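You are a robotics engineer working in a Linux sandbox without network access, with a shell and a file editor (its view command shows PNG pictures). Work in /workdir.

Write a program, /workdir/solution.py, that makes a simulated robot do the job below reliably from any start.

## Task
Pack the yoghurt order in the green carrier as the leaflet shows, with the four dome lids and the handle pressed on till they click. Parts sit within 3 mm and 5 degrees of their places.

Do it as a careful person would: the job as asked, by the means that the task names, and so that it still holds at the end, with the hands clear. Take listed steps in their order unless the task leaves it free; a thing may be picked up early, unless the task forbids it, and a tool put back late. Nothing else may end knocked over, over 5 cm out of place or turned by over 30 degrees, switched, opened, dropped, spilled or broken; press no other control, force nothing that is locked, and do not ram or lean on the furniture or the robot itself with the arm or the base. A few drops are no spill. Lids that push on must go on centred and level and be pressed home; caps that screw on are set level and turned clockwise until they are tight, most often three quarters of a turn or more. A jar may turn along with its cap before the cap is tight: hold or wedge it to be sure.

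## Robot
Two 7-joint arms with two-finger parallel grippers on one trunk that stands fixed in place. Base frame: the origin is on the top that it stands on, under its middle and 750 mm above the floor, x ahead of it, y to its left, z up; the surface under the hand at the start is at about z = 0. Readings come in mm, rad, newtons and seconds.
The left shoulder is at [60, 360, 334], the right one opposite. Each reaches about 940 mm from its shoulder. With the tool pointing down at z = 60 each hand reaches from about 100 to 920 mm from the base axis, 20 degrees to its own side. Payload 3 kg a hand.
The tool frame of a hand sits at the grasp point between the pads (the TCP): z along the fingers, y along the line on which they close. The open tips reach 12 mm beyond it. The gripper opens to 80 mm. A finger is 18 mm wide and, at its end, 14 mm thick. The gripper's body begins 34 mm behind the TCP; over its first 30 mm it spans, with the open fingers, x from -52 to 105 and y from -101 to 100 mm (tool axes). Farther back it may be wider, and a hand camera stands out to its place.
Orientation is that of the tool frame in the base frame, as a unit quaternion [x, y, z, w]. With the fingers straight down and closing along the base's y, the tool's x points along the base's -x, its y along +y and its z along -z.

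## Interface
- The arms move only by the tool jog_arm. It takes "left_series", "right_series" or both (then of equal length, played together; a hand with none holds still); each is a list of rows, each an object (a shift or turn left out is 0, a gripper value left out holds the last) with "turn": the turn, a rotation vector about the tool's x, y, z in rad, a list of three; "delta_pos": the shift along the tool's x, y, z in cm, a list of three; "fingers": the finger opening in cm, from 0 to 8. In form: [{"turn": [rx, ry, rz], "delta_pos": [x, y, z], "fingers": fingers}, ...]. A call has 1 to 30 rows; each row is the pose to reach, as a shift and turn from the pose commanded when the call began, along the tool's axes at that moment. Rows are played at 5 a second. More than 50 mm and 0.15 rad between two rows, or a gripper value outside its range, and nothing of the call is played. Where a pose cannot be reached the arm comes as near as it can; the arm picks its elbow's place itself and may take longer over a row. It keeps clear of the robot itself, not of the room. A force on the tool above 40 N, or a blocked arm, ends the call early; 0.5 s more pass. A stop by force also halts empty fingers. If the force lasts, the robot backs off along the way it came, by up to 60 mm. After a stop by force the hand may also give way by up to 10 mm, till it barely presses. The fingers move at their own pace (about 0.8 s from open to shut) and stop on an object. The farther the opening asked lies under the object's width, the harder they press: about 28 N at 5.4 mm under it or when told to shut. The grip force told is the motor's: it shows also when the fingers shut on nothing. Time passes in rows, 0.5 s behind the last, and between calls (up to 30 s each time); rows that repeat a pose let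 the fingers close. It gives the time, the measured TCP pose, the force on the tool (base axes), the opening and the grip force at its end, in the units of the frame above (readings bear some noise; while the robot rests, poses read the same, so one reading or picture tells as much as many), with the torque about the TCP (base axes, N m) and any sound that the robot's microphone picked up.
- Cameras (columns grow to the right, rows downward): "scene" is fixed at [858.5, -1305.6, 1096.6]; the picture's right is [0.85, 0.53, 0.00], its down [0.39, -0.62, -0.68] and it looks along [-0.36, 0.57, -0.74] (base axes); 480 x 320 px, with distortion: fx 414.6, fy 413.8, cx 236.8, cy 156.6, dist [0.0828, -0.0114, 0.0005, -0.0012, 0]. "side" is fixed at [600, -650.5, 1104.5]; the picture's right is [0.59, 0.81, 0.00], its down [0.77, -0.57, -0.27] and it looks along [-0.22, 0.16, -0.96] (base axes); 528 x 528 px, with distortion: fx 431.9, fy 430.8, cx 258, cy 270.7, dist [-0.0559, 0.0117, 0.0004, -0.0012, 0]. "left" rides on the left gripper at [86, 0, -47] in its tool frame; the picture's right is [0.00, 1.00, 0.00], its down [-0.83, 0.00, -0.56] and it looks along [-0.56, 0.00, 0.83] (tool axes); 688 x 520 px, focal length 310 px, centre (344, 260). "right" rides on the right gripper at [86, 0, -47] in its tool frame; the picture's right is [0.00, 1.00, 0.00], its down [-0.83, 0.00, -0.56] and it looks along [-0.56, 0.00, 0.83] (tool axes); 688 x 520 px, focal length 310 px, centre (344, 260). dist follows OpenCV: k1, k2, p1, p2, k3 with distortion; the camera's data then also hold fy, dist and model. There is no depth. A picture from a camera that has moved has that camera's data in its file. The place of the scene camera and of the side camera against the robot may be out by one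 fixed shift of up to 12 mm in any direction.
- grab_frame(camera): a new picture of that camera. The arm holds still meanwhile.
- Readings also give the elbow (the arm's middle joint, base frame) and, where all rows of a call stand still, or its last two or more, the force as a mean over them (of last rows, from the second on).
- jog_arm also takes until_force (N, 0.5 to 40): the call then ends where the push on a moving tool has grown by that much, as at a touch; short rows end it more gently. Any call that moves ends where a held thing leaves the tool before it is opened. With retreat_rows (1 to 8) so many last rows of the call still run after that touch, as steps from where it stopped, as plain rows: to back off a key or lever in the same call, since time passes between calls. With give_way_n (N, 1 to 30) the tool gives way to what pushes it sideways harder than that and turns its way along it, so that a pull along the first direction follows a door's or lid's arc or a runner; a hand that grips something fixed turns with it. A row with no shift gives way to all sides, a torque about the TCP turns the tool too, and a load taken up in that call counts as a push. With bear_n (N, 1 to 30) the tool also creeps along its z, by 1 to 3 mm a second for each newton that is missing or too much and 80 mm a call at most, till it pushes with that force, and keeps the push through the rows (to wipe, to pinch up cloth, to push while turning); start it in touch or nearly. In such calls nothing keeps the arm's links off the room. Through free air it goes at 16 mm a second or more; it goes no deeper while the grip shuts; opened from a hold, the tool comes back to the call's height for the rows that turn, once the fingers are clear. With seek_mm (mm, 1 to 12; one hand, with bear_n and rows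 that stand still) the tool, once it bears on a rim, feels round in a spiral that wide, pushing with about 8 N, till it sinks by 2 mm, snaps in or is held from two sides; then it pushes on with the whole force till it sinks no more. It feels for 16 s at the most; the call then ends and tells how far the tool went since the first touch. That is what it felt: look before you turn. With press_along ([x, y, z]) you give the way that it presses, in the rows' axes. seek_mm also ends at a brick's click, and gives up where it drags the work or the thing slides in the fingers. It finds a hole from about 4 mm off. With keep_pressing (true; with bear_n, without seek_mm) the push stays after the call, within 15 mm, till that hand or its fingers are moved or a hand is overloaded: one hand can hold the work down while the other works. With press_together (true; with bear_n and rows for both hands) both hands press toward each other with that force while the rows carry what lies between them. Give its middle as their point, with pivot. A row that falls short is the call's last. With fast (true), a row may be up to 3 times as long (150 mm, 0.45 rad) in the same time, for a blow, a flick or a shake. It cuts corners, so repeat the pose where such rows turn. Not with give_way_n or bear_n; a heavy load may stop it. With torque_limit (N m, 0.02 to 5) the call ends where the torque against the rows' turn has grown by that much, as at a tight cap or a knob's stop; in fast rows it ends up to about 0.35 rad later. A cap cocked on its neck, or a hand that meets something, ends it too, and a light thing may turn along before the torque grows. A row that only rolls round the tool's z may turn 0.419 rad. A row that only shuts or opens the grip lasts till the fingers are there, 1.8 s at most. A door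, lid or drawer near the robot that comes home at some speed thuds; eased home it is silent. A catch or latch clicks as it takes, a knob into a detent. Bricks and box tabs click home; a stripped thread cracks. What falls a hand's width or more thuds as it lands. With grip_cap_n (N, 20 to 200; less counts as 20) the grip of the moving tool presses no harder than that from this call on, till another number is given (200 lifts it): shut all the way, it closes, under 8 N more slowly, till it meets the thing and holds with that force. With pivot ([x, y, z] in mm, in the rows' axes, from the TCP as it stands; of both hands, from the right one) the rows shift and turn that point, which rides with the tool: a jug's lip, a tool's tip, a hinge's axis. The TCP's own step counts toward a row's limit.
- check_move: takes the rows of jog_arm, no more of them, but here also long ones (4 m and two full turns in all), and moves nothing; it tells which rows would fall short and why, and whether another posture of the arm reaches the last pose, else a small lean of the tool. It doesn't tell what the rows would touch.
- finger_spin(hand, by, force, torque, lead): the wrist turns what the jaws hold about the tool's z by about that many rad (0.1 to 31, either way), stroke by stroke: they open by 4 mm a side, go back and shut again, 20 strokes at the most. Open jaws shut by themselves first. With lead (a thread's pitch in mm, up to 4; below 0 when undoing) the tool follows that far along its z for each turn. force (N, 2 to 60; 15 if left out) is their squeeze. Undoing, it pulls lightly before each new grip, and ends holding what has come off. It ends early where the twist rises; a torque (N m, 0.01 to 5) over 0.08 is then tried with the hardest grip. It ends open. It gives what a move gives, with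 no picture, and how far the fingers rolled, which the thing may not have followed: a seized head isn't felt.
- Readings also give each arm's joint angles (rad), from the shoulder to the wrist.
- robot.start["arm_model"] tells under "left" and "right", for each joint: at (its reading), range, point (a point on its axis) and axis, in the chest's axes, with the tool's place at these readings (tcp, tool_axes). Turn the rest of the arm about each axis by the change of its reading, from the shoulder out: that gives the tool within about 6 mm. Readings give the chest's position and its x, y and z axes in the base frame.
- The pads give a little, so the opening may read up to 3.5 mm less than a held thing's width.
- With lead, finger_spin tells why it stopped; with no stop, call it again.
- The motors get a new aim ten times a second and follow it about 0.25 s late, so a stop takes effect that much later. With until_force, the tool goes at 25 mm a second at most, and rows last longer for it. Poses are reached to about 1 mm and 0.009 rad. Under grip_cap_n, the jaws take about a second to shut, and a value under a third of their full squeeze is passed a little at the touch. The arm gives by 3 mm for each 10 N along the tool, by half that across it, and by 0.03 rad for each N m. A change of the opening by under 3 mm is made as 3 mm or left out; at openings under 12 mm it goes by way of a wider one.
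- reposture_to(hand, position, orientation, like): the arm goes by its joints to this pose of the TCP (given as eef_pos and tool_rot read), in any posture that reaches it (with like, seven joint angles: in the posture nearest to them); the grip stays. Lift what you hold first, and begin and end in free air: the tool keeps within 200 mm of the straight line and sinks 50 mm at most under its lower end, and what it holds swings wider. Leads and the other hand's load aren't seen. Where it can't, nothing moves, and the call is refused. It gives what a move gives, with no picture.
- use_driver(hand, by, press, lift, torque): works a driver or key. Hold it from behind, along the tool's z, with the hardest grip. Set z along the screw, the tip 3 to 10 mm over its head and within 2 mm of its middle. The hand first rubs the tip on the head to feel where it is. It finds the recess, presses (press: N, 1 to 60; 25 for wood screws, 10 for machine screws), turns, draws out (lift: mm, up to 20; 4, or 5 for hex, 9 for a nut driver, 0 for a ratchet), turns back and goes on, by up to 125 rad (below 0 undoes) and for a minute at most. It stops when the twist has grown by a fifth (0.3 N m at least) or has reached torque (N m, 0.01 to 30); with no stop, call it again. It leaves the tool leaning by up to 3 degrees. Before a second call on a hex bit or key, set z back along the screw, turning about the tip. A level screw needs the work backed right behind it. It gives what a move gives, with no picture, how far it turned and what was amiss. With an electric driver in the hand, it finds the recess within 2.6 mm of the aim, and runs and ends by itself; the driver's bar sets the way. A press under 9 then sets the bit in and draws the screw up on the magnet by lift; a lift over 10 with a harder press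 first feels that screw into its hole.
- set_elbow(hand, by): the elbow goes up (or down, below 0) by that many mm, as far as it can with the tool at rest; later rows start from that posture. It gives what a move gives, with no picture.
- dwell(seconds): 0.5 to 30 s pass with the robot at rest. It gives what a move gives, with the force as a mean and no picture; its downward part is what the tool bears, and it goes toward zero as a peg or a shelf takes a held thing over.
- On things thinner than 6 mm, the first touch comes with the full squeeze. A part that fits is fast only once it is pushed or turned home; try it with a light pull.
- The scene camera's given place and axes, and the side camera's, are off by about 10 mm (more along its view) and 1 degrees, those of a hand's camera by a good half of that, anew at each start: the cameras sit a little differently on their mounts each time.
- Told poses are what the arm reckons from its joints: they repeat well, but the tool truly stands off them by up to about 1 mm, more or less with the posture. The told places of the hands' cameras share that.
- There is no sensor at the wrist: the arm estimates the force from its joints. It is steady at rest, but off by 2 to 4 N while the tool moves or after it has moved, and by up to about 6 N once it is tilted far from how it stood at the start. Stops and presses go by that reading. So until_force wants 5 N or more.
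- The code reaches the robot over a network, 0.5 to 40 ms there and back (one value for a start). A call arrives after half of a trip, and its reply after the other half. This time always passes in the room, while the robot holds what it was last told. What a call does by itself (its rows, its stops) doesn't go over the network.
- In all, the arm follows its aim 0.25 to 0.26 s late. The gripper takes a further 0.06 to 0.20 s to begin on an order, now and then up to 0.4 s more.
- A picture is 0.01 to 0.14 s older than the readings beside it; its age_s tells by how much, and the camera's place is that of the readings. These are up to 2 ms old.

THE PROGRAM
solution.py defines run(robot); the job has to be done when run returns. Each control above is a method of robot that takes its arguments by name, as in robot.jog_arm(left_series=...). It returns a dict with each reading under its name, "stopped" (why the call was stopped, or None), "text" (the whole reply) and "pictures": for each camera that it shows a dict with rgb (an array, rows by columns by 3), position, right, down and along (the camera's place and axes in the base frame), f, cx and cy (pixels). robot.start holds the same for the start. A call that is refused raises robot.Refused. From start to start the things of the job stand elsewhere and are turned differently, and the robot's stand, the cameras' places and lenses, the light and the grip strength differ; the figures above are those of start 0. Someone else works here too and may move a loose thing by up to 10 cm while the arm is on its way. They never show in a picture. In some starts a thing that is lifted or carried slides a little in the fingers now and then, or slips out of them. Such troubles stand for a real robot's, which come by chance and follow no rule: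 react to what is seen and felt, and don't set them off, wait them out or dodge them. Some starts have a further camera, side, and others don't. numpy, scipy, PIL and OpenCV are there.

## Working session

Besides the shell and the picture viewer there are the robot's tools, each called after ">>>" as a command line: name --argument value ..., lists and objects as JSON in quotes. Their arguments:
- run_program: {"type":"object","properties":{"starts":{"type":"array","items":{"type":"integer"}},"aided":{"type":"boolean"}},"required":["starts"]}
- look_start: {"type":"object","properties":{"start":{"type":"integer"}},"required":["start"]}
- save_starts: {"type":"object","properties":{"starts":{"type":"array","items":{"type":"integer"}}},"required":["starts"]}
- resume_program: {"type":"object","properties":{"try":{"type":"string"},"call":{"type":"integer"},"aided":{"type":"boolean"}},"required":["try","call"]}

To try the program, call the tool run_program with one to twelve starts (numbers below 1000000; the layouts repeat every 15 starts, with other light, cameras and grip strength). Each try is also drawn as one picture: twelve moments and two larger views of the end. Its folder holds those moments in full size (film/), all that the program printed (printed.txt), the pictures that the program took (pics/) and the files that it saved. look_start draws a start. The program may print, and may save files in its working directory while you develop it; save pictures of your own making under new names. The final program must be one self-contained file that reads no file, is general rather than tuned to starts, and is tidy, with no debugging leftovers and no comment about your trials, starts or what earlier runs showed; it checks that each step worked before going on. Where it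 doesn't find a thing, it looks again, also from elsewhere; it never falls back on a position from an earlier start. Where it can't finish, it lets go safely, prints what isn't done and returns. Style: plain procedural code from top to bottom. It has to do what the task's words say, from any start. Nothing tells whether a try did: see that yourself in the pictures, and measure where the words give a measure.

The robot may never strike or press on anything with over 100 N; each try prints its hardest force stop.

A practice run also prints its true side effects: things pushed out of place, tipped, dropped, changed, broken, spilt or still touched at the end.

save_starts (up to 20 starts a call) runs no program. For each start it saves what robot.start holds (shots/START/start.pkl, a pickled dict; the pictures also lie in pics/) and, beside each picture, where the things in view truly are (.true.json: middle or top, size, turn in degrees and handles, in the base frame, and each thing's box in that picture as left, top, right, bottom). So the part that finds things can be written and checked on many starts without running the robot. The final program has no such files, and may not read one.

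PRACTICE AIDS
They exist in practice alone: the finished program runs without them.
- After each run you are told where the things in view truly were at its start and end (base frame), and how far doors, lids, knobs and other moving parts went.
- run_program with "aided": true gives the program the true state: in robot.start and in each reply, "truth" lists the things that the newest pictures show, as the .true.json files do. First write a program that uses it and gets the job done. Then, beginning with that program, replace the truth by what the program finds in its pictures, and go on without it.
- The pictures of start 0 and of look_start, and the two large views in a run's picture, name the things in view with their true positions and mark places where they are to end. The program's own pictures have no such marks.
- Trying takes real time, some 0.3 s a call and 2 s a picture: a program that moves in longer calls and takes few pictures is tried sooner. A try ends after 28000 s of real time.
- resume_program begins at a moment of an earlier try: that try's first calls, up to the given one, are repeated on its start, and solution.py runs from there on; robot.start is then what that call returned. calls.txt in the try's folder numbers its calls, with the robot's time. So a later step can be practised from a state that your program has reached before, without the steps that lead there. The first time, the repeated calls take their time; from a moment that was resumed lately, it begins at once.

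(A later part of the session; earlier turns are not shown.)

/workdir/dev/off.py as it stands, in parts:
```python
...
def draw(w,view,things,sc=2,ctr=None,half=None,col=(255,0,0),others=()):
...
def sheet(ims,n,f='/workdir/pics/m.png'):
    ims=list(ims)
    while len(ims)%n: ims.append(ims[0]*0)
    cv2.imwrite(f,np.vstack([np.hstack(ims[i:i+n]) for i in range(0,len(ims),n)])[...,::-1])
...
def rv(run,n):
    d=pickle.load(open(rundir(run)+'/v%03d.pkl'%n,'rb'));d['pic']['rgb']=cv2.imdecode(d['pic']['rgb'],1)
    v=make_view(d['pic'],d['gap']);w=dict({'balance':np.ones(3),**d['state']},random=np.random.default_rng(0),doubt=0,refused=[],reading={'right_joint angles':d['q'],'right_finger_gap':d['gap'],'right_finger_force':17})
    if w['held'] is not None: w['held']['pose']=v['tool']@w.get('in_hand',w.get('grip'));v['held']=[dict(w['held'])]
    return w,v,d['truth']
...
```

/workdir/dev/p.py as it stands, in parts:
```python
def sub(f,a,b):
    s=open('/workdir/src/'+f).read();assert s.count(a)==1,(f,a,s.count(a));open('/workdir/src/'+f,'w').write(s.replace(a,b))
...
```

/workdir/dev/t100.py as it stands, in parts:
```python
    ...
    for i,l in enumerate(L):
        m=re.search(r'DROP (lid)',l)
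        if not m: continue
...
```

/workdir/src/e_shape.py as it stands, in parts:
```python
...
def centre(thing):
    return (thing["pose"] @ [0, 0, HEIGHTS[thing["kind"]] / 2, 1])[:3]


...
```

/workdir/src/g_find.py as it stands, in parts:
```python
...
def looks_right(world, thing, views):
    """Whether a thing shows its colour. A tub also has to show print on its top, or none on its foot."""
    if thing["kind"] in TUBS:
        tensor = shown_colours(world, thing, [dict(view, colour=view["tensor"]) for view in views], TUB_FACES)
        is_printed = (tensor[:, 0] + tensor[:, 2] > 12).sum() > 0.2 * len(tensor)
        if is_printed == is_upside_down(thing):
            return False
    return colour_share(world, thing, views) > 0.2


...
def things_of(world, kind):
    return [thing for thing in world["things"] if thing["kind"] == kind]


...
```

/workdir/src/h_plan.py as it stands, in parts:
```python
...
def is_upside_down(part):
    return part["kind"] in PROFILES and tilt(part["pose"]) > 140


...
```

```bash
cd /workdir && cat src/j_do.py
```

```text
# ---------------------------------------------------------------- taking and placing a part

TOUCH = 8  # the force that counts as a touch, in N
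PRESSES = (22, 30)  # the forces to try in turn till a part clicks
HANDOVER = shift(540, -75, 300) @ turn(X, -np.pi / 2) @ turn(Z, np.pi / 2)  # a part's pose between the two hands


def holds(world):
    if world["held"] is None or world["reading"]["right_finger_force"] < 1.5:
        return False
    width = world["grip"]["width"]
    return 0.75 * width - 1 < finger_gap(world) < width + 6


def let_go(world, gap, height):
    set_fingers(world, gap)
    world["held"] = None
    glide(world, raised(world["aim"], height), 15, until_force=20)
    refresh_obstacles(world)


def see_held(world, view):
    """Measures how the part sits in the fingers, where it may slide and turn. A lid goes oval there."""
    part, bare, tool = world["held"], [dict(view, held=[])], view["tool"]
    if not is_flat(world["grip"]):
        squash = max(1 - finger_gap(world) / 59, 0) * (part["kind"] == "lid")
        shape = np.diag([1 + 0.18 * squash, 1 - squash, 1, 1])
        rock, bias = (2, 1) if part["kind"] in PLATES else (0.7, 1.4)
        poses = tool @ turn(Y, np.radians([0, 5, -5, 10, -10, 18, -18])) @ world["in_hand"] @ shape
        before = scored(world, dict(part, pose=poses[0]), bare, [])
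        seen = fit(world, before, bare, [1.5, 0.5, 1.5, rock, 2, rock], tool, [])
        slid = best_fit(world, part, poses, bare, [3, 0.6, 3, rock, 3.5, rock], tool, [])
        if slid["score"] * min(slid["points"] / (seen["points"] + 1), 1) > bias * seen["score"] + 0.03:
            seen = slid
        seen["pose"] = seen["pose"] @ np.linalg.inv(shape)
        trace("held", before["score"], seen["score"], seen["points"], *turned(np.linalg.inv(view["tool"]) @ seen["pose"], world["in_hand"], part), finger_gap(world), world["reading"]["right_finger_force"], truth(world, seen), "SLID" * (seen is slid))
        if seen["points"] > 14 and seen["score"] > max(0.3, before["score"] + 0.12 * (part["kind"] in PLATES)):
            world["in_hand"] = np.linalg.inv(tool) @ seen["pose"]
    part["pose"] = tool @ world["in_hand"]
    trace("   in hand", truth(world, part))


def is_flat(grip):
    """Whether a grip is on the faces of a flat part, so that the camera sees the part edge-on."""
    return grip["width"] < 10


def pick(world, plan):
    """Takes a part and lifts it, and tells whether it is in the hand."""
    part, grip = plan["part"], plan["grip"]
    part["pose"] = plan["tool"] @ np.linalg.inv(grip["pose"])
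    set_fingers(world, grip["opening"])
    if not travel(world, plan["joints"]):
        return False
    for height in (32, 0):
        view = look(world)
        if block_of(part):
            follow(world, block_of(part), [view])
        seen = fit(world, part, [view], [0, 0.7, 0, 0.7, 0, 0.3] if is_flat(grip) else small_spread(part))
        trace("see", seen["score"], seen["points"], centre(seen) - centre(part), tilt(seen["pose"]), truth(world, seen))
        if part["kind"] == "lid" and height:
            inverse = fit(world, dict(part, pose=part["pose"] @ flipped("lid")), [view], [4, 4, 4, 10, 10, 0])
            if inverse["score"] > max(seen["score"] + 0.05, LEAST_SCORE["lid"]):
                trace("other way up", inverse["score"], tilt(inverse["pose"]))
                part.update(inverse)
                return False
        if not is_there(world, seen, [view], 0.5 if part["kind"] in PLATES else 0.8):
            let_go(world, grip["opening"], 5 if height else HOVER - 32)
            return False
        part.update(seen)
        target = raised(part["pose"] @ grip["pose"], height)
        glide(world, target, 8, until_force=TOUCH + 2)
        if norm(between(world["aim"], target)[0]) > 4:
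            let_go(world, grip["opening"], 40)
            return False
    if "feels" in grip:
        glide(world, shift(z=-11) @ target, 1, until_force=TOUCH - 2)
        trace("felt", tool_pose(world)[Z, 3] - target[Z, 3], world["reading"]["right_contact_force"])
    set_fingers(world, 0)
    world.update(held=part, grip=grip, in_hand=np.linalg.inv(world["aim"]) @ part["pose"])
    trace("gripped", finger_gap(world), world["reading"]["right_finger_force"])
    if not holds(world):
        let_go(world, grip["opening"], HOVER)
        return False
    part.pop("seat", None)
    refresh_obstacles(world)
    glide(world, raised(world["aim"], HOVER), 12)
    trace("lifted", finger_gap(world), world["reading"]["right_finger_force"])
    if holds(world):
        see_held(world, look(world))
    return holds(world)


def bring(world, goals):
    """Carries the held part till it hovers over a goal, and gives the plan for setting it there."""
    for _ in range(4):
        plan = plan_place(world, world["held"], dict(world["grip"], pose=np.linalg.inv(world["in_hand"])), goals, 45)
        trace("bring", plan and (round(plan["cost"], 1), plan["drop"], plan["joints"]))
        if plan and travel(world, plan["joints"]) and holds(world):
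            return dict(plan, in_hand=world["in_hand"])
        if plan is None or not holds(world):
            break
        glide(world, shift(z=30) @ world["aim"], 10, until_force=2 * TOUCH)
        world["doubt"] += 2
    return None


def aim_at_seat(world, seat, view):
    """Where the view puts a seat: in the carrier, or on what is packed below it."""
    pose = seat_pose(world, seat)
    below = [thing for thing in world["things"] if thing.get("seat", ())[:3] == seat[:3]]
    if below:
        top = max(below, key=lambda thing: thing["seat"][3])
        seen = fit(world, top, [view], [1, 1, 0.5, 0, 0, 0])
        trace("below", seen["score"], seen["points"], centre(seen) - centre(top), (top["pose"] - pose)[:2, 3])
        if seen["score"] > 0.3 and seen["points"] > 25:
            top["pose"] = seen["pose"]
        pose[:2, 3] = top["pose"][:2, 3]
    return pose


def line_up(world, plan, height, nudge=0):
    """Looks at the held part and its seat, and moves it to a height over the seat.

    A nudge is an angle by which the part's foot is swung. Gives the tool's pose for the part to be
    home; None if the part or the seat's block is gone, or if the part has turned since the plan was made.
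    """
    view = look(world)
    if not holds(world):
        return None
    see_held(world, view)
    if not follow(world, block_of(plan["goal"]), [view]) or norm(between(plan["in_hand"], world["in_hand"])[1]) > 0.1:
        return None
    stance = np.linalg.inv(plan["goal"]["poses"][0]) @ plan["pose"]
    target = aim_at_seat(world, plan["goal"]["seat"], view) @ stance @ np.linalg.inv(turn(Y, nudge) @ world["in_hand"])
    glide(world, shift(z=height) @ target, 8, until_force=TOUCH + 2)
    return target


def push_home(world, target, clicking):
    """Lowers the held part into its seat, and tells whether it went all the way, or else clicked."""
    clicks = world["clicks"]
    glide(world, shift(z=3 * clicking) @ target, 2.5, until_force=TOUCH)
    trace("inserted", tool_pose(world)[Z, 3] - target[Z, 3], world["reading"]["right_contact_force"], finger_gap(world))
    if not clicking:
        slack = min(0.3 * SEAT_DEPTH[world["held"]["kind"]] + world["doubt"], 4.5)
        return tool_pose(world)[Z, 3] - target[Z, 3] < slack and holds(world)
    for force in PRESSES:
        if world["clicks"] == clicks and tool_pose(world)[Z, 3] - target[Z, 3] < (12 if force == PRESSES[0] else 6):
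            glide(world, shift(z=-force / 2 - 3) @ target, 1, until_force=force)
            trace("pressed", force, tool_pose(world)[Z, 3] - target[Z, 3], world["reading"]["right_contact_force"], finger_gap(world))
            glide(world, tool_pose(world), 3)
    return world["clicks"] > clicks


def insert(world, plan):
    """Puts the held part into its seat, and tells whether it went home. A flat part may have to feel for its slot."""
    kind = world["held"]["kind"]
    entry = SEAT_DEPTH[kind] - plan["drop"] + 6
    nudges = [0, 0]
    if kind in PLATES:
        step = 3.5 / world["grip"]["pose"][Z, 3]
        nudges += [side * angle for angle in np.arange(step, 0.3 if is_flat(world["grip"]) else 1.5 * step, step)
                   for side in (1, -1)]
    if line_up(world, plan, entry) is None:
        return False
    for nudge in nudges:
        target = line_up(world, plan, entry, nudge)
        if target is None:
            return False
        if push_home(world, target, kind in CLICKING and block_of(plan["goal"]) == "carrier"):
            world["held"]["pose"] = shift(z=-plan["drop"]) @ target @ turn(Y, nudge) @ world["in_hand"]
            return True
        glide(world, shift(z=entry + 4) @ target, 6)
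    return False


def sits_in(world, part, seat):
    off = between(seat_pose(world, seat), part["pose"])[0]
    slack = 4.5 if part["kind"] in PLATES else 3
    return norm(off[:2]) < slack and abs(off[Z]) < slack and tilt(part["pose"]) < 5


def confirm(world, part, seat):
    """Looks whether a part that was let go sits in its seat. A tub's tilt hardly shows; that it is level was felt."""
    for second_look in (False, True):
        views = look_around(world, centre(part), STEEP) if second_look else [look(world)]
        if not views or not follow(world, seat[0], views):
            continue
        if part["kind"] in TUBS:
            seen = fit(world, dict(part, pose=seat_pose(world, seat)), views, [1.5, 1.5, 0.5, 0, 0, 0])
            there = looks_right(world, seen, views)
        else:
            seen = fit(world, part, views, small_spread(part))
            there = is_there(world, seen, views)
        trace("confirm", seen["score"], seen["points"], between(seat_pose(world, seat), seen["pose"])[0], tilt(seen["pose"]), there, truth(world, seen))
        if there and sits_in(world, seen, seat):
            part["pose"][:2, 3] = seen["pose"][:2, 3]
            return True
    return False


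def set_aside(world):
    """Sets the held part down on the mat or in the rack, if it can."""
    part = world["held"]
    plan = bring(world, spare_goals(world, part))
    if plan and block_of(plan["goal"]):
        seat_held(world, plan["goal"]["seat"])
    elif plan:
        see_held(world, look(world))
        target = plan["pose"] @ np.linalg.inv(world["in_hand"])
        glide(world, shift(z=8) @ target, 8, until_force=TOUCH + 2)
        if glide(world, shift(z=-12) @ target, 1.5, until_force=TOUCH - 2):
            glide(world, shift(z=HOVER) @ target, 8)
        else:
            part["pose"] = tool_pose(world) @ world["in_hand"]
            trace("set aside", centre(part), tilt(part["pose"]))
            let_go(world, world["grip"]["opening"], HOVER)


def drag_clear(world, part):
    """Draws a lying flat part out to where there is more room, with the shut fingers pressed on it."""
    plan = plan_drag(world, part)
    set_fingers(world, 0)
    if plan and travel(world, plan["joints"]):
        trace("drag", centre(part), plan["way"])
        if glide(world, plan["tool"], 8, until_force=TOUCH + 2):
            glide(world, shift(z=-15) @ plan["tool"], 1, until_force=TOUCH - 2)
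            glide(world, shift(z=-2.5) @ world["aim"], 2)
            trace("bearing", tool_pose(world)[:3, 3], world["reading"]["right_contact_force"])
            glide(world, shift(*plan["way"]) @ world["aim"], 5, until_force=3 * TOUCH)
            part["pose"] = shift(*(tool_pose(world) - plan["tool"])[:2, 3]) @ part["pose"]
        glide(world, shift(z=HOVER) @ world["aim"], 12)


def hand_over(world, grip):
    """Lets the left hand take the held part by a grip, and tells whether it has it."""
    part = world["held"]
    joints, _ = best_posture(world, HANDOVER[None] @ np.linalg.inv(world["in_hand"]))
    if joints is None or not travel(world, joints) or not holds(world):
        return False
    see_held(world, look(world))
    taking = part["pose"] @ turn(Z, -np.pi / 2) @ grip["pose"]
    set_fingers(world, grip["opening"], "left")
    if glide_left(world, taking @ shift(z=-70)) and glide_left(world, taking, 6, until_force=TOUCH + 2):
        set_fingers(world, 0, "left")
        trace("left grip", world["reading"]["left_finger_gap"], finger_gap(world))
        if world["reading"]["left_finger_gap"] > 0.7 * grip["width"]:
            set_fingers(world, world["grip"]["opening"])
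            world["held"] = None
        else:
            set_fingers(world, grip["opening"], "left")
    glide_left(world, taking @ shift(z=-170), 20)
    return world["held"] is None


def turn_over(world):
    """Hands a part that is held by its foot to the left hand, which stands it upright on the mat."""
    part = world["held"]
    grip = grips(dict(part, pose=np.eye(4)))[0]
    tools = [shift(*spot, MAT_TOP) @ turn(Z, yaw) @ grip["pose"] for spot in spare_spots(world, part, LEFT_SHOULDER)
             for yaw in (0, -0.5, 0.5, -1) if norm(spot - LEFT_SHOULDER[:2]) < 750]
    tools = [tool for tool in tools if hand_room(tool, hand_boxes(grip["opening"]), world["cloud"], 0) > 12]
    trace("turn over", len(tools))
    if tools and hand_over(world, grip):
        look_at(world, (400, -750, 20), 375, 0, 30)
        for tool in tools[:5]:
            if glide_left(world, shift(z=220) @ tool, 25):
                break
        down = tool_pose(world, "left")
        down[Z, 3] = tool[Z, 3]
        glide_left(world, shift(z=15) @ down, 20, until_force=TOUCH + 4)
        glide_left(world, shift(z=-12) @ down, 1.5, until_force=TOUCH - 2)
        part["pose"] = tool_pose(world, "left") @ np.linalg.inv(grip["pose"])
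        set_fingers(world, grip["opening"], "left")
    park_left_arm(world)


def seat_held(world, seat):
    """Puts the held part into a seat and lets go, and tells whether it sits there."""
    part = world["held"]
    for _ in range(3):
        place = bring(world, [seat_goal(world, part["kind"], seat)])
        if place and insert(world, place):
            let_go(world, world["grip"]["width"] + LOOSE, place["hover"])
            clicked = part["kind"] in CLICKING and seat[0] == "carrier"
            if clicked or confirm(world, part, seat):
                part["seat"] = seat
            break
        if not place or not holds(world):
            break
        glide(world, shift(z=HOVER) @ world["aim"], 8)
        look_again(world, seat_pose(world, seat)[:3, 3], seat[0])
    return "seat" in part


def free_hand(world):
    """Lowers what the hand still holds till it touches, and lets go. That part, or one that fell, counts as missing."""
    part = world["held"]
    if part and not holds(world):
        print(f"The {part['kind']} has slipped out of the fingers.")
    for _ in range(12):
        if not holds(world) or not glide(world, shift(z=-40) @ world["aim"], 1.5, until_force=TOUCH):
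            break
    if part:
        trace("LOST", finger_gap(world), world["reading"]["right_finger_force"], tool_pose(world)[:3, 3], world["reading"]["right_contact_force"])
        part["pose"] = tool_pose(world) @ world["in_hand"]
        let_go(world, world["grip"]["opening"], 20)
        forget(world, part)


def carry_out(world, plan, seat=None):
    """Takes a part and puts it into the seat, if the plan leads there; or else turns it over or sets it aside."""
    part = plan["part"]
    trace("PLAN", part["kind"], seat and seat[1:3], centre(part), tilt(part["pose"]), "cost", plan["cost"], "lean", np.degrees(np.arctan2(plan["grip"]["pose"][Z, X], -plan["grip"]["pose"][Z, Z])), "w", plan["grip"]["width"], "feels" * ("feels" in plan["grip"]), "drop", plan.get("place", {}).get("drop"), bool(seat) and "place" in plan and plan["place"]["goal"].get("seat") == seat)
    if pick(world, plan):
        if "place" not in plan:
            turn_over(world)
        elif block_of(plan["place"]["goal"]) == "carrier" and seat_held(world, seat):
            return
        for _ in range(3):
            if holds(world):
                set_aside(world)
        if holds(world):
            travel(world, plan["joints"])  # back over the place where it was taken
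    free_hand(world)
    look_again(world, centre(part), part["kind"])


def transfer(world, kind, seat):
    """One try at filling a seat. Without a plan for that, the hand makes room or looks again."""
    plan = plan_next(world, kind, seat)
    if plan:
        carry_out(world, plan, seat)
        return
    trace("no plan", kind)
    parts = sorted(next_parts(world, kind, seat), key=lambda part: "seat" in part)
    if parts and parts[0]["kind"] in PLATES and tilt(parts[0]["pose"]) > 55 and world["doubt"] > 0:
        drag_clear(world, parts[0])
    look_again(world, centre(parts[0]) if parts else seat_pose(world, seat)[:3, 3], kind)
```

```bash
cd /workdir && cat dev/p.py && python3 - <<'E'
exec(open('/workdir/dev/p.py').read())
sub('g_find.py','''        if is_printed == is_upside_down(thing):
''','''        if len(tensor) < 8 or is_printed == is_upside_down(thing):
''')
E
sh dev/build.sh && sed -i 's/DROP (lid)/DROP (lid|berry|granola)/' dev/t100.py && ls runs/042* | head -30 && export OMP_NUM_THREADS=1 && (timeout 550 python3 dev/t100.py 42:236 42:239)
```

```text
def sub(f,a,b):
    s=open('/workdir/src/'+f).read();assert s.count(a)==1,(f,a,s.count(a));open('/workdir/src/'+f,'w').write(s.replace(a,b))
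def cut(f,a,z,b):
    s=open('/workdir/src/'+f).read();assert s.count(a)==1,(f,a,s.count(a));i=s.index(a);j=s.index(z,i+1) if z else len(s);open('/workdir/src/'+f,'w').write(s[:i]+b+s[j:])
runs/042_start236:
calls.txt
film
film.png
log.txt
pics
printed.txt
solution.py
v000.pkl
v001.pkl
v002.pkl
v003.pkl
v004.pkl
v005.pkl
v006.pkl
v007.pkl
v008.pkl
v009.pkl
v010.pkl
v011.pkl
v012.pkl
v013.pkl
v014.pkl
v015.pkl
v016.pkl
v017.pkl
v018.pkl
v019.pkl
v020.pkl
v021.pkl
42:236 53 berry 4s  berry 0.44 at [ 315. -435.   79.] tilt 16 | err [ 0.2  0.1 -0.9] tilt 18
42:236 68 granola 4s  granola 0.54 at [ 408. -528.   74.] tilt 1 | err [-0.   0.2 -0.6] tilt 0
42:236 89 berry 4s  berry 0.51 at [ 406. -530.   79.] tilt 12 | err [ 0.4  0.5 -0.3] tilt 13
42:236 104 lid 1s  lid 0.49 at [ 321. -447.   85.] tilt 29 | err [-225.    74.3   64.9] tilt 0
42:239 52 berry 4s  berry 0.51 at [ 340. -414.   80.] tilt 19 | err [ 0.2  0.  -0.5] tilt 21
42:239 67 granola 4s  granola 0.52 at [ 459. -469.   75.] tilt 2 | err [ 0.1 -0.  -0.5] tilt 0
42:239 88 berry 4s  berry 0.52 at [ 458. -472.   79.] tilt 15 | err [ 0.3 -0.2  0.3] tilt 16
42:239 103 lid 1s  lid 0.57 at [ 345. -419.   86.] tilt 15 | err [-88.2 220.2  65.9] tilt 0
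42:239 117 lid 1s  lid 0.61 at [ 376. -501.   81.] tilt 0 | err [ 0.1  0.4 -0.4] tilt 0
42:239 131 lid 6s NOT FOUND
```

```bash
cd /workdir && cat src/e_shape.py src/f_fit.py
```

```text
# ---------------------------------------------------------------- the things, their shapes and their seats

MAT_TOP = 8.0

# Round parts: the outline as (radius, height) from foot to top, and the circles that show as edges.
PROFILES = {
    "pot": [(21, 0), (27, 57), (29, 57), (29, 60)],
    "berry": [(23.5, 0), (23.5, 7), (28.5, 7), (28.5, 9), (25, 9), (25, 21.6)],
    "lid": [(31.4, 0), (31.4, 6.5), (28.5, 8.4), (26.5, 23.2)],
    "honey": [(17, 0), (17, 35), (16.4, 35), (16.4, 45)],
}
RINGS = {
    "pot": [(20.7, 0.6), (24.7, 34), (26.6, 53), (29, 57), (28.9, 59.3), (26.1, 60)],
    "berry": [(28.5, 7), (28.5, 9.2), (25.3, 9.3), (24.9, 21.6)],
    "lid": [(31.2, 0.3), (31.4, 6.4), (28.5, 8.4), (26.5, 23.3)],
    "honey": [(17, 0.9), (16.8, 35.8), (16.6, 43.8), (14.1, 45)],
}
PROFILES["granola"], RINGS["granola"] = PROFILES["berry"], RINGS["berry"]

# Flat parts stand in their x-z plane: their thickness, and the right half of their outline from the foot up.
PLATES = {
    "spoon": (2.0, [(4, 0), (4.8, 2), (4.25, 60), (5.2, 64.5), (9, 70.5), (11, 76), (12, 83), (11.3, 89.5),
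                    (8.5, 95), (3.5, 99.5)]),
    "handle": (4.0, [(30, 0), (30, 26), (50, 26), (50, 130), (40, 140)]),
}
HANDLE_HOLE = [(36, 122), (36, 100)]

# Blocks: length, width, height, and their openings as (x, y, radius) or (x, y, half length, half width).
POT_POCKETS = [(45 * i, 45 * j) for i in (1, -1) for j in (1, -1)]
HONEY_POCKETS = [(101, 0), (-101, 0)]
SPOON_SLOTS = [(101 * i, 55 * j) for i in (1, -1) for j in (1, -1)]
RACK_SLOTS = {"spoon": [(x, -30) for x in (-75, -25, 25, 75)], "handle": [(0, 30)]}
BLOCKS = {
    "carrier": (250, 170, 34, [(*p, 25.1) for p in POT_POCKETS] + [(*p, 17.7) for p in HONEY_POCKETS]
                + [(*p, 5.3, 1.7) for p in SPOON_SLOTS] + [(0, 0, 30.4, 2.25)]),
    "rack": (200, 96, 30, []),
}
CHAMFER = 1.6

# The leaflet's steps: each part's kind and its seat, which is a kind of block and a place in that block's frame.
STEPS = [
    [("pot", ("carrier", x, y, 4)) for x, y in POT_POCKETS],
    [("berry" if x * y > 0 else "granola", ("carrier", x, y, 56.3)) for x, y in POT_POCKETS],
    [("lid", ("carrier", x, y, 60.5)) for x, y in POT_POCKETS],
    [("honey", ("carrier", x, y, 12.5)) for x, y in HONEY_POCKETS],
    [("spoon", ("carrier", x, y, 6)) for x, y in SPOON_SLOTS],
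    [("handle", ("carrier", 0, 0, 8))],
]
TUBS, CLICKING = ("berry", "granola"), ("lid", "handle")

# The leaflet is on a wedge that faces along its x. Its frame is in the middle of the lower edge.
LEAFLET_SLOPE, LEAFLET_WIDTH, LEAFLET_HEIGHT = np.radians(60), 420, 280
LEAFLET_LINES = (-210, -200, -67, 67, 200, 210)  # its sides, and the lines between its pictures


def centre(thing):
    return (thing["pose"] @ [0, 0, HEIGHTS[thing["kind"]] / 2, 1])[:3]


def circle(x, y, z, radius, count):
    """Points on a level circle, and its direction at each."""
    a = np.arange(count) * 2 * np.pi / count
    return (np.c_[x + radius * np.cos(a), y + radius * np.sin(a), z + 0 * a], np.c_[-np.sin(a), np.cos(a), 0 * a])


def line(start, end, step):
    count = max(round(norm(end - start) / step), 1)
    share = (np.arange(count)[:, None] + 0.5) / count
    return start + share * (end - start), (end - start) / norm(end - start) + 0 * share


def joined(pieces):
    return tuple(np.concatenate(column) for column in zip(*pieces))


def sides(corners):
    return zip(corners, np.roll(corners, -1, 0))


def polygon(corners, step):
    return joined([line(a, b, step) for a, b in sides(corners)])


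def rectangle(x, y, z, a, b, step):
    return polygon(np.array([[x + a, y + b, z], [x - a, y + b, z], [x - a, y - b, z], [x + a, y - b, z]], float), step)


def mirrored(half):
    """The corners of a flat part's outline, from its right half."""
    return np.insert(np.vstack([half, np.multiply(half[::-1], [-1, 1])]).astype(float), Y, 0, 1)


def edges(kind, eye):
    """Points on the edges that show from an eye, and the edges' directions; all in the thing's frame."""
    if kind == "leaflet":
        top = LEAFLET_HEIGHT * np.array([-1 / np.tan(LEAFLET_SLOPE), 0, 1])
        return joined([line(0.1 * top + [0, y, 0], 0.7 * top + [0, y, 0], 8) for y in LEAFLET_LINES])
    if kind in BLOCKS:
        length, width, top, openings = BLOCKS[kind]
        return joined([rectangle(0, 0, top, length / 2, width / 2, 8)] + [
            circle(x, y, top - CHAMFER, size[0], 24) if len(size) == 1 else rectangle(x, y, top - CHAMFER, *size, 5)
            for x, y, *size in openings])
    points, ways = plate_edges(kind, eye) if kind in PLATES else round_edges(kind, eye)
    shown = faces_eye(kind, points, eye) | (kind == "lid")
    return points[shown], ways[shown]


def plate_edges(kind, eye):
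    """The outlines of both faces; seen edge-on, also the ends of the strip that shows."""
    thickness, half = PLATES[kind]
    loop, face = mirrored(half), np.array([0, thickness / 2, 0])
    if kind == "spoon":
        points, ways = joined([line(a, b, 4 if abs(a - b)[Z] > 20 else 1.5) for a, b in sides(loop)])
    else:
        points, ways = joined([polygon(loop, 6), polygon(mirrored(HANDLE_HOLE), 6)])
    pieces = [(points + face, ways), (points - face, ways)]
    if abs(eye[Y]) < 0.2 * norm(eye):
        facing = np.cross(np.roll(loop, -1, 0) - loop, eye - loop)[:, Y] > 0
        pieces += [line(end - 0.7 * face, end + 0.7 * face, 0.4) for end in loop[facing != np.roll(facing, 1)]]
    return joined(pieces)


def round_edges(kind, eye):
    """The circles, and the sides as they show against the background."""
    pieces = [circle(0, 0, z, r, 36) for r, z in RINGS[kind]]
    profile = PROFILES[kind]
    for (r0, z0), (r1, z1) in zip(profile, profile[1:]):
        reach = r0 + (r1 - r0) / max(z1 - z0, 1e-6) * (eye[Z] - z0)
        if z1 - z0 > 5 and abs(reach) < norm(eye[:2]):
            for a in np.arctan2(eye[Y], eye[X]) + np.arccos(reach / norm(eye[:2])) * np.array([1, -1]):
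                out = np.array([np.cos(a), np.sin(a), 0])
                pieces.append(line(r0 * out + [0, 0, z0], r1 * out + [0, 0, z1], 3.5))
    return joined(pieces)


def faces_eye(kind, points, eye):
    """Which points of a part its own body does not hide. A face that is seen at a graze counts as hidden."""
    steps = np.array([0.7, 1.5, 3, 6, 10, 15, 21, 28, 36, 46, 58, 80])[:, None]
    probes = points + steps[..., None] * (eye - points) / norm(eye - points)[:, None]
    thickness, half = PLATES.get(kind) or (0, PROFILES[kind])
    radii, levels = np.transpose(half)
    solid = np.interp(probes[..., Z], levels, radii, left=0, right=0)
    if thickness:
        return ((np.abs(probes[..., X]) > solid - 0.2) | (np.abs(probes[..., Y]) > thickness / 2 + steps / 16)).all(0)
    return (norm(probes[..., :2]) > solid - 0.5).all(0)


def surface(kind):
    """Points all over a thing's surface, in its frame."""
    if kind == "leaflet":
        points = grid(span(0, 1, 0.1), span(-0.5, 0.5, 0.025), span(0, 1, 0.04))
        back, side, level = points[(points[:, X] == 0) | (np.abs(points[:, Y]) == 0.5)].T
        depth = LEAFLET_HEIGHT / np.tan(LEAFLET_SLOPE)
        return np.c_[-depth * (level + back * (1 - level)), LEAFLET_WIDTH * side, LEAFLET_HEIGHT * level]
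    if kind in BLOCKS:
        length, width, top, _ = BLOCKS[kind]
        return np.vstack([grid(span(-length / 2, length / 2, 11), span(-width / 2, width / 2, 11), [top])]
                         + [rectangle(0, 0, z, length / 2, width / 2, 8)[0] for z in span(0, top, 12)])
    if kind in PLATES:
        thickness, half = PLATES[kind]
        return np.vstack([polygon(mirrored(half) * [share, 1, 1] + [0, side * thickness / 2, 0], 6)[0]
                          for side in (1, -1) for share in span(0, 1, 12 / np.max(half, 0)[0])[1:]])
    radii, levels = np.transpose(PROFILES[kind])
    bands = [(np.interp(z, levels, radii), z) for z in span(0, levels[-1], 11)[1:-1]]
    tops = [(r, levels[-1]) for r in span(0, radii[-1], 11)[:-1]]
    return np.vstack([circle(0, 0, z, r, int(r) + 2)[0] for r, z in PROFILES[kind] + bands + tops])


def hull_planes(points):
    return np.unique(ConvexHull(points).equations.round(3), axis=0)


KINDS = [*PROFILES, *PLATES, *BLOCKS, "leaflet"]
SURFACES = {kind: surface(kind) for kind in KINDS}
HEIGHTS = {kind: SURFACES[kind][:, Z].max() for kind in KINDS}
HULLS = {kind: hull_planes(np.vstack([circle(0, 0, z, r + 0.5, 12)[0] for r, z in PROFILES[kind]])
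                           if kind in PROFILES else SURFACES[kind]) for kind in KINDS}


# ---------------------------------------------------------------- pictures, and fitting shapes to them


def make_view(picture, gap):
    """A picture of the hand camera with its edge map and the tool's pose."""
    told = shift(*picture["position"])
    told[:3, :3] = Rotation.from_matrix(np.c_[picture["right"], picture["down"], picture["along"]]).as_matrix()
    colour = cv2.GaussianBlur(picture["rgb"].astype(np.float32), (0, 0), 0.7)
    across, down = cv2.Sobel(np.sqrt(colour + 8), -1, 1, 0), cv2.Sobel(np.sqrt(colour + 8), -1, 0, 1)
    tensor = np.dstack([(across * across).sum(2), (across * down).sum(2), (down * down).sum(2)])
    tensor /= np.percentile(tensor[..., 0] + tensor[..., 2], 35) + 0.1
    lens = picture["f"], np.array([picture["cx"], picture["cy"]]) - 0.5
    view = dict(rgb=picture["rgb"], colour=colour, tensor=tensor, lens=lens, tool=told @ np.linalg.inv(CAMERA), held=[])
    free = np.zeros(colour.shape[:2], np.uint8)
    free[4:-4, 4:-4] = 1
    for corners in box_corners(hand_boxes(gap)[:6]):
        outline = cv2.convexHull(pixels(view, carried(np.linalg.inv(CAMERA), corners)).astype(np.int32))
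        cv2.fillConvexPoly(free, outline, 0)
    view["free"] = cv2.erode(free, np.ones((13, 13), np.uint8), borderValue=1)
    return view


def grab(world):
    return world["robot"].grab_frame(camera="right")["pictures"]["right"]


def look(world):
    view = make_view(grab(world), finger_gap(world))
    if world["held"]:
        view["held"] = [dict(world["held"], pose=view["tool"] @ world["in_hand"])]
    return view


def camera_pose(world, view):
    return view["tool"] @ world["mount"]


def pixels(view, seen):
    focal, middle = view["lens"]
    return focal * seen[..., :2] / np.maximum(seen[..., 2:], 1) + middle


def project(world, view, points):
    return pixels(view, carried(np.linalg.inv(camera_pose(world, view)), points))


def sample(image, places, how=cv2.INTER_LINEAR):
    """An image's values at a table of pixel places; zero outside."""
    return cv2.remap(image, np.clip(places, -9, 9999).astype(np.float32), None, how)


def in_sight(world, view, points, others):
    """Which points lie in the picture and behind neither the fingers nor other things."""
    shown = sample(view["free"], project(world, view, points)[None], cv2.INTER_NEAREST)[0] > 0
    eye = camera_pose(world, view)[:3, 3]
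    for other in others + view["held"]:
        planes = HULLS[other["kind"]] @ np.linalg.inv(other["pose"])
        start, rate = points @ planes[:, :3].T + planes[:, 3], (eye - points) @ planes[:, :3].T
        cut = -start / np.where(np.abs(rate) < 1e-9, 1e-9, rate)
        enters, leaves = np.where(rate < 0, cut, 0).max(1), np.where(rate >= 0, cut, 1).min(1)
        shown &= np.maximum(enters, 0) >= leaves
    return shown


def measure(world, view, thing, others, reach):
    """For each edge point in sight: the picture's edges across it, and how motions shift it.

    The first is a table of edge strength (0 to 1) in quarter pixels, up to reach pixels to both
    sides. The second is in pixels for each step of the thing (6) and of the camera (6).
    """
    camera = camera_pose(world, view)
    points, ways = edges(thing["kind"], (np.linalg.inv(thing["pose"]) @ camera)[:3, 3])
    points, ways = carried(thing["pose"], points), ways @ thing["pose"][:3, :3].T
    shown = in_sight(world, view, points, others)
    if shown.sum() < 8:
        return np.zeros((0, 8 * reach + 1)), np.zeros((0, 12))
    points, ways = points[shown], ways[shown]
    seen = carried(np.linalg.inv(camera), points)
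    places = pixels(view, seen)
    normals = (project(world, view, points + ways / 10) - places) @ [[0, 1], [-1, 0]]
    normals /= norm(normals)[:, None] + 1e-9
    offsets = np.arange(-4 * reach - 1, 4 * reach + 2) / 4
    tensor = sample(view["tensor"], places[:, None] + offsets[:, None] * normals[:, None], cv2.INTER_LANCZOS4)
    u, v = normals[:, :1], normals[:, 1:]
    energy = u * u * tensor[..., 0] + 2 * u * v * tensor[..., 1] + v * v * tensor[..., 2]
    total = np.maximum(tensor[..., 0] + tensor[..., 2], 0)
    strength = np.maximum(4 * energy - 3 * total, 0) / (total + 6) * (0.7 + 0.3 * total / (total + 150))
    crests = (energy[:, 1:-1] > energy[:, :-2]) & (energy[:, 1:-1] >= energy[:, 2:])
    pull = np.c_[normals, -(normals * seen[:, :2]).sum(1) / seen[:, Z]] * view["lens"][0] / seen[:, 2:]
    outside = pull @ camera[:3, :3].T
    slopes = np.c_[outside, np.cross(points - centre(thing), outside), -pull, -np.cross(seen, pull)]
    return np.minimum(strength[:, 1:-1], 1) * crests, slopes


def smeared(table, width):
    """Each entry raised to the best of its neighbours along the row, the farther ones counting less."""
    best = table.copy()
    for step in range(1, min(int(10 * width), table.shape[1])):
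        fade = np.exp(-0.5 * (step / 4 / width) ** 2)
        np.maximum(best[:, step:], fade * table[:, :-step], out=best[:, step:])
        np.maximum(best[:, :-step], fade * table[:, step:], out=best[:, :-step])
    return best


def neighbours(world, thing):
    """The things that may hide part of this one. One of its kind in the same place is the thing itself."""
    return [other for other in world["things"] if other is not world["held"] and other["kind"] != "leaflet"
            and 20 * (other["kind"] == thing["kind"]) <= norm(centre(other) - centre(thing)) < 260]


def scored(world, thing, views, others):
    """The thing with its number of edge points in sight, and the share of them that the views bear out."""
    table = joined([measure(world, view, thing, others, 3) for view in views])[0]
    return dict(thing, score=smeared(table, 0.8)[:, 12].sum() / (len(table) + 4), points=len(table))


def fit(world, thing, views, spread, frame=None, others=None, mount_spread=(0,) * 6):
    """The thing moved to where its edges best meet those in the views, with a score from 0 to 1.

    spread tells how far its pose may be off along and about a frame's axes, its own if none is given
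    (mm, degrees), and mount_spread the same for the camera on the hand, which is corrected as well.
    """
    others = neighbours(world, thing) if others is None else others
    frame = thing["pose"] @ shift(z=HEIGHTS[thing["kind"]] / 2) if frame is None else frame
    thing = dict(thing, score=0.0, points=0)
    basis = np.diag(np.r_[spread, mount_spread] * np.tile(np.repeat([1, np.pi / 180], 3), 2))
    basis[3:6] = frame[:3, :3] @ basis[3:6]
    basis[:3] = frame[:3, :3] @ basis[:3] + np.cross(basis[3:6], centre(thing) - frame[:3, 3], axis=0)
    basis = basis[:, basis.any(0)]
    taken = np.zeros(basis.shape[1])
    for scale, width in ((1, 0), (0.4, 0), (0.15, 0), (0, 1.2), (0, 0.8), (0, 0.6)):
        reach = 3
        if scale:
            slopes = joined([measure(world, view, thing, others, 1) for view in views])[1] @ basis
            reach += int(min(2.5 * scale * norm(slopes).mean(), 45)) if len(slopes) else 0
        table, slopes = joined([measure(world, view, thing, others, reach) for view in views])
        if len(table) == 0:
            return thing
        if scale:
            step = coarse_step(world["random"], table, slopes @ basis, taken, scale)
        else:
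            step = fine_step(table, slopes @ basis, taken, width)
        taken += step
        thing["pose"] = stepped(thing["pose"], basis[:6] @ step, centre(thing))
        world["mount"] = world["mount"] @ stepped(np.eye(4), basis[6:] @ step)
    return scored(world, thing, views, others)


def best_fit(world, thing, poses, views, spread, frame=None, others=None):
    """The best of the fits that begin at several poses."""
    fits = [fit(world, dict(thing, pose=pose), views, spread, frame, others) for pose in poses]
    return max(fits, key=lambda seen: seen["score"])


def coarse_step(random, table, slopes, taken, scale):
    """Tries many steps at random, closing in on the one that brings most edge points onto edges."""
    rows = random.permutation(len(table))[:260]
    table, slopes = table[rows], slopes[rows]
    middle = table.shape[1] // 2
    mean, cover = np.zeros(len(taken)), scale ** 2 * np.eye(len(taken))
    for _ in range(5):
        width = np.sqrt(((slopes @ cover) * slopes).sum(1).mean()) / 5 + 0.6
        wide = np.pad(smeared(table, min(width, 3)), ((0, 0), (1, 1)))
        steps = random.multivariate_normal(mean, 1.3 * cover + 1e-6 * np.eye(len(taken)), 700)
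        columns = np.clip(4 * steps @ slopes.T + middle + 1.5, 0, wide.shape[1] - 1).astype(int)
        gain = wide[np.arange(len(wide)), columns].mean(1) - 0.006 * norm(taken + steps) ** 2
        best = steps[np.argsort(-gain)[:25]]
        mean, cover = best[:8].mean(0), np.atleast_2d(np.cov(best.T))
    return mean


def fine_step(table, slopes, taken, width):
    """A least-squares step that takes each edge point to its nearest good edge."""
    offsets = (np.arange(table.shape[1]) - table.shape[1] // 2) / 4
    step = np.zeros(len(taken))
    for _ in range(3):
        fits = table * np.exp(-0.5 * ((offsets - (slopes @ step)[:, None]) / width) ** 2)
        weighted = slopes.T * fits.max(1)
        step = np.linalg.solve(weighted @ slopes + np.eye(len(taken)), weighted @ offsets[fits.argmax(1)] - taken)
    return step
```

```bash
cd /workdir && cat dev/off.py && grep -n "DROP" runs/042_start239/log.txt && n=$(grep -n "DROP lid" runs/042_start239/log.txt | tail -1 | cut -d: -f1) && sed -n "$n,+75p" runs/042_start239/log.txt | cut -c1-220
```

```text
import pickle,time,sys,json,glob
for f in sorted(glob.glob(__import__('os').environ.get('SRC','/workdir/src')+'/[a-y]_*.py')): exec(compile(open(f).read(),f,'exec'))
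np.set_printoptions(precision=2,suppress=True,linewidth=200)
cv2.setNumThreads(1)
def load(s):
    D=pickle.load(open('/workdir/data/s%d.pkl'%s,'rb'))
    V=[make_view(v['pic'],v['r']['right_finger_gap']) for v in D['views']]
    w=dict(mount=CAMERA.copy(),things=[],held=None,random=np.random.default_rng(0))
    T=json.load(open('/workdir/shots/%d/pics/000_scene.true.json'%s))['things']
    return w,V,T
def draw(w,view,things,sc=2,ctr=None,half=None,col=(255,0,0),others=()):
    rgb=(255*(view['rgb']/255.)**0.75).astype('uint8')
    if ctr is None: M=np.array([[sc,0,0],[0,sc,0.]]);size=(int(688*sc),int(520*sc))
    else:
        u=project(w,view,np.array([ctr],float))[0];M=np.array([[sc,0,half*sc-u[0]*sc],[0,sc,half*sc-u[1]*sc]]);size=(int(2*half*sc),)*2
    im=cv2.warpAffine(rgb,M,size,flags=cv2.INTER_CUBIC)
    for t in things:
        P=carried(t['pose'],edges(t['kind'],(np.linalg.inv(t['pose'])@camera_pose(w,view))[:3,3])[0])
        P=P[in_sight(w,dict(view,held=[]),P,[o for o in others if o is not t])]
        if len(P)==0: continue
        for u in project(w,view,P):
            u=M@np.r_[u,1]
            if np.abs(u).max()<5000: cv2.circle(im,(int(round(u[0]*16)),int(round(u[1]*16))),12,col,-1,cv2.LINE_AA,4)
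    return im
def sheet(ims,n,f='/workdir/pics/m.png'):
    ims=list(ims)
    while len(ims)%n: ims.append(ims[0]*0)
    cv2.imwrite(f,np.vstack([np.hstack(ims[i:i+n]) for i in range(0,len(ims),n)])[...,::-1])
def yaw_of(P): return np.degrees(np.arctan2(P[1,0],P[0,0]))
def pk(f):
    d=pickle.load(open(f,'rb'));return make_view(d['pic'],d['r']['right_finger_gap'])
VERB=False
def trace(*a):
    if VERB: print('   ',*a)
NAME={'pot':'yoghurt pot','berry':'berry tub','granola':'granola tub','honey':'honey portion','lid':'dome lid','spoon':'birch spoon','carrier':'pot carrier'}
def report(w,T):
    out=[]
    for kind in COUNTS:
        txt=kind[:3]+':'
        for t in things_of(w,kind):
            tr=min(T,key=lambda a:norm(centre(t)-a['centre']));d=centre(t)-tr['centre']
            txt+=' %.2f'%t.get('score',0)+('(e%.1f z%.1f t%d/%d)'%(norm(d[:2]),d[2],tilt(t['pose']),tr['tilt']) if norm(d)<12 and tr['name']==NAME.get(kind) else '[%d,%d,%.0f t%d]'%(*centre(t),tilt(t['pose'])))
        out.append(txt+' MISSING'*missing(w,kind))
    return out
def rundir(run): return glob.glob('/workdir/runs/%03d_*'%run)[0] if isinstance(run,int) else '/workdir/runs/%03d_start%s'%(int(run.split(':')[0]),run.split(':')[1])
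def rv(run,n):
    d=pickle.load(open(rundir(run)+'/v%03d.pkl'%n,'rb'));d['pic']['rgb']=cv2.imdecode(d['pic']['rgb'],1)
    v=make_view(d['pic'],d['gap']);w=dict({'balance':np.ones(3),**d['state']},random=np.random.default_rng(0),doubt=0,refused=[],reading={'right_joint angles':d['q'],'right_finger_gap':d['gap'],'right_finger_force':17})
    if w['held'] is not None: w['held']['pose']=v['tool']@w.get('in_hand',w.get('grip'));v['held']=[dict(w['held'])]
    return w,v,d['truth']
def turned(*a): return ()
def truth(*a): return ''
155: 250.6 c147 DROP berry True
201: 317.5 c192 DROP granola False
272: 411.9 c256 DROP berry True
318: 481.2 c300 DROP lid True
363: 548.8 c345 DROP lid True
409: 616.6 c390 DROP lid True
 616.6 c390 DROP lid True
 616.6 c390 LOST 80.00 0.10 [ 430.9 -378.6  128.6] [-0.6, -1.0, -0.3]
 622.0 c394    view 131
 624.0 c396    view 132
 627.0 c398    view 133
 627.0 c398 carrier 0.73 565 [ 0.3 -0.1 -0.2]
 629.6 c400    view 134
 631.4 c402    view 135
 643.7 c405    view 136
 645.4 c407    view 137
 647.2 c409    view 138
 649.3 c411    view 139
 651.3 c413    view 140
 652.7 c415    view 141
 654.9 c417    view 142
 656.3 c419    view 143
 658.2 c421    view 144
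 659.2 c423    view 145
 660.8 c425    view 146
 662.1 c427    view 147
 662.1 c427 carrier 0.69 1084 [0.  0.  0.1]
 662.1 c427 rack 0.88 246 [ 0.2 -0.1 -0.6]
 662.1 c427 PLAN lid (45, -45) [ 339.4 -854.    19.4] 0.82 cost 1.29 lean -0.00 w 58  drop 0 True
 677.5 c430    view 148
 677.5 c430 see 0.51 156 [-1.  -0.4  0.9] 1.02 
 679.3 c432    view 149
 679.3 c432 see 0.47 156 [-0.4  0.   0.2] 0.44 
 683.1 c434 gripped 52.90 12.80
 684.7 c435 lifted 50.90 18.20
 684.7 c436    view 150
 684.7 c436 held 0.27 0.41 137 [-0.9  0.5  0.6] [-0.1  0.4  0.1] 50.90 18.20  
 684.7 c436    in hand 
 684.7 c436 bring ((0.5), 0, array([-0.1, -0.2, -0. ,  2.8,  0. ,  0.6, -2.8]))
 687.9 c438    view 151
 687.9 c438 held 0.36 0.39 137 [ 0.1 -0.2 -0.1] [ 0.6 -0.3  0.3] 50.90 18.50  
 687.9 c438    in hand 
 687.9 c438 carrier 0.64 109 [ 0.3 -0.6  0.3]
 687.9 c438 below 0.46 80 [ 0.7 -0.2 -0.1] [-0.2 -0.1]
 691.6 c440    view 152
 691.6 c440 held 0.25 0.46 138 [0.9 0.1 0.2] [-0.4 -0.  -0. ] 58.20 23.40  
 691.6 c440    in hand 
 691.6 c440 carrier 0.56 73 [-0.  -0.1 -0.2]
 691.6 c440 below 0.48 41 [ 0.2 -0.7 -0. ] [ 0.5 -0.4]
 695.0 c442 inserted 3.11 [-1.3, -2.2, 0.1] 58.70
 697.9 c443    ! stopped in row 12 FORCE snap [  0.1  -0.4 -14.5] 
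 697.9 c443 pressed 22 0.51 [-1.0, 1.0, 0.3] 58.70
 703.3 c446 no plan lid
 707.4 c448    view 153
 709.3 c450    view 154
 712.3 c452    view 155
 712.3 c452 carrier 0.71 551 [-0.1  0.7 -0.1]
 715.1 c454    view 156
 716.8 c456    view 157
 728.6 c458    view 158
 731.1 c460    view 159
 733.2 c462    view 160
 735.0 c464    view 161
 737.3 c466    view 162
 739.5 c468    view 163
 741.4 c470    view 164
 742.6 c472    view 165
 743.9 c474    view 166
 745.3 c476    view 167
 746.8 c478    view 168
 748.2 c480    view 169
 748.2 c480 carrier 0.69 1081 [-0.  0. -0.]
 748.2 c480 rack 0.87 172 [0.  0.1 0.2]
 748.2 c480 no plan lid
 762.9 c482    view 170
 765.4 c484    view 171
 768.4 c486    view 172
 768.4 c486 carrier 0.73 573 [-0.1 -0.2  0.1]
 771.3 c488    view 173
 772.9 c490    view 174
 783.9 c492    view 175
 785.2 c494    view 176
```

```bash
cd /workdir && export OMP_NUM_THREADS=1 && cat > dev/t101.py <<'E'
exec(open('dev/off.py').read())
ims=[]
for n in range(131,137):
    w,v,T=rv('42:239',n)
    ims.append(draw(w,v,things_of(w,'lid'),1.3,centre(things_of(w,"carrier")[0])+[0,0,45],200))
    print(n,[(a['name'],np.round(a['centre']),a['tilt']) for a in T if 'lid' in a['name']])
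print([(centre(t).round(),t.get('seat')) for t in things_of(w,'lid')])
sheet(ims,3,'pics/m101.png')
E
python3 dev/t101.py
```

```text
131 [('dome lid', array([ 375., -500.,   80.]), 0)]
132 [('dome lid', array([ 375., -500.,   80.]), 0)]
133 [('dome lid', array([ 375., -500.,   80.]), 0)]
134 [('dome lid', array([ 375., -500.,   80.]), 0)]
135 [('dome lid', array([ 375., -500.,   80.]), 0)]
136 [('dome lid', array([ 375., -500.,   80.]), 0)]
[(array([ 339., -854.,   20.]), None), (array([ 343., -416.,   80.]), ('carrier', 45, 45, 60.5)), (array([ 375., -500.,   80.]), ('carrier', -45, 45, 60.5))]
```

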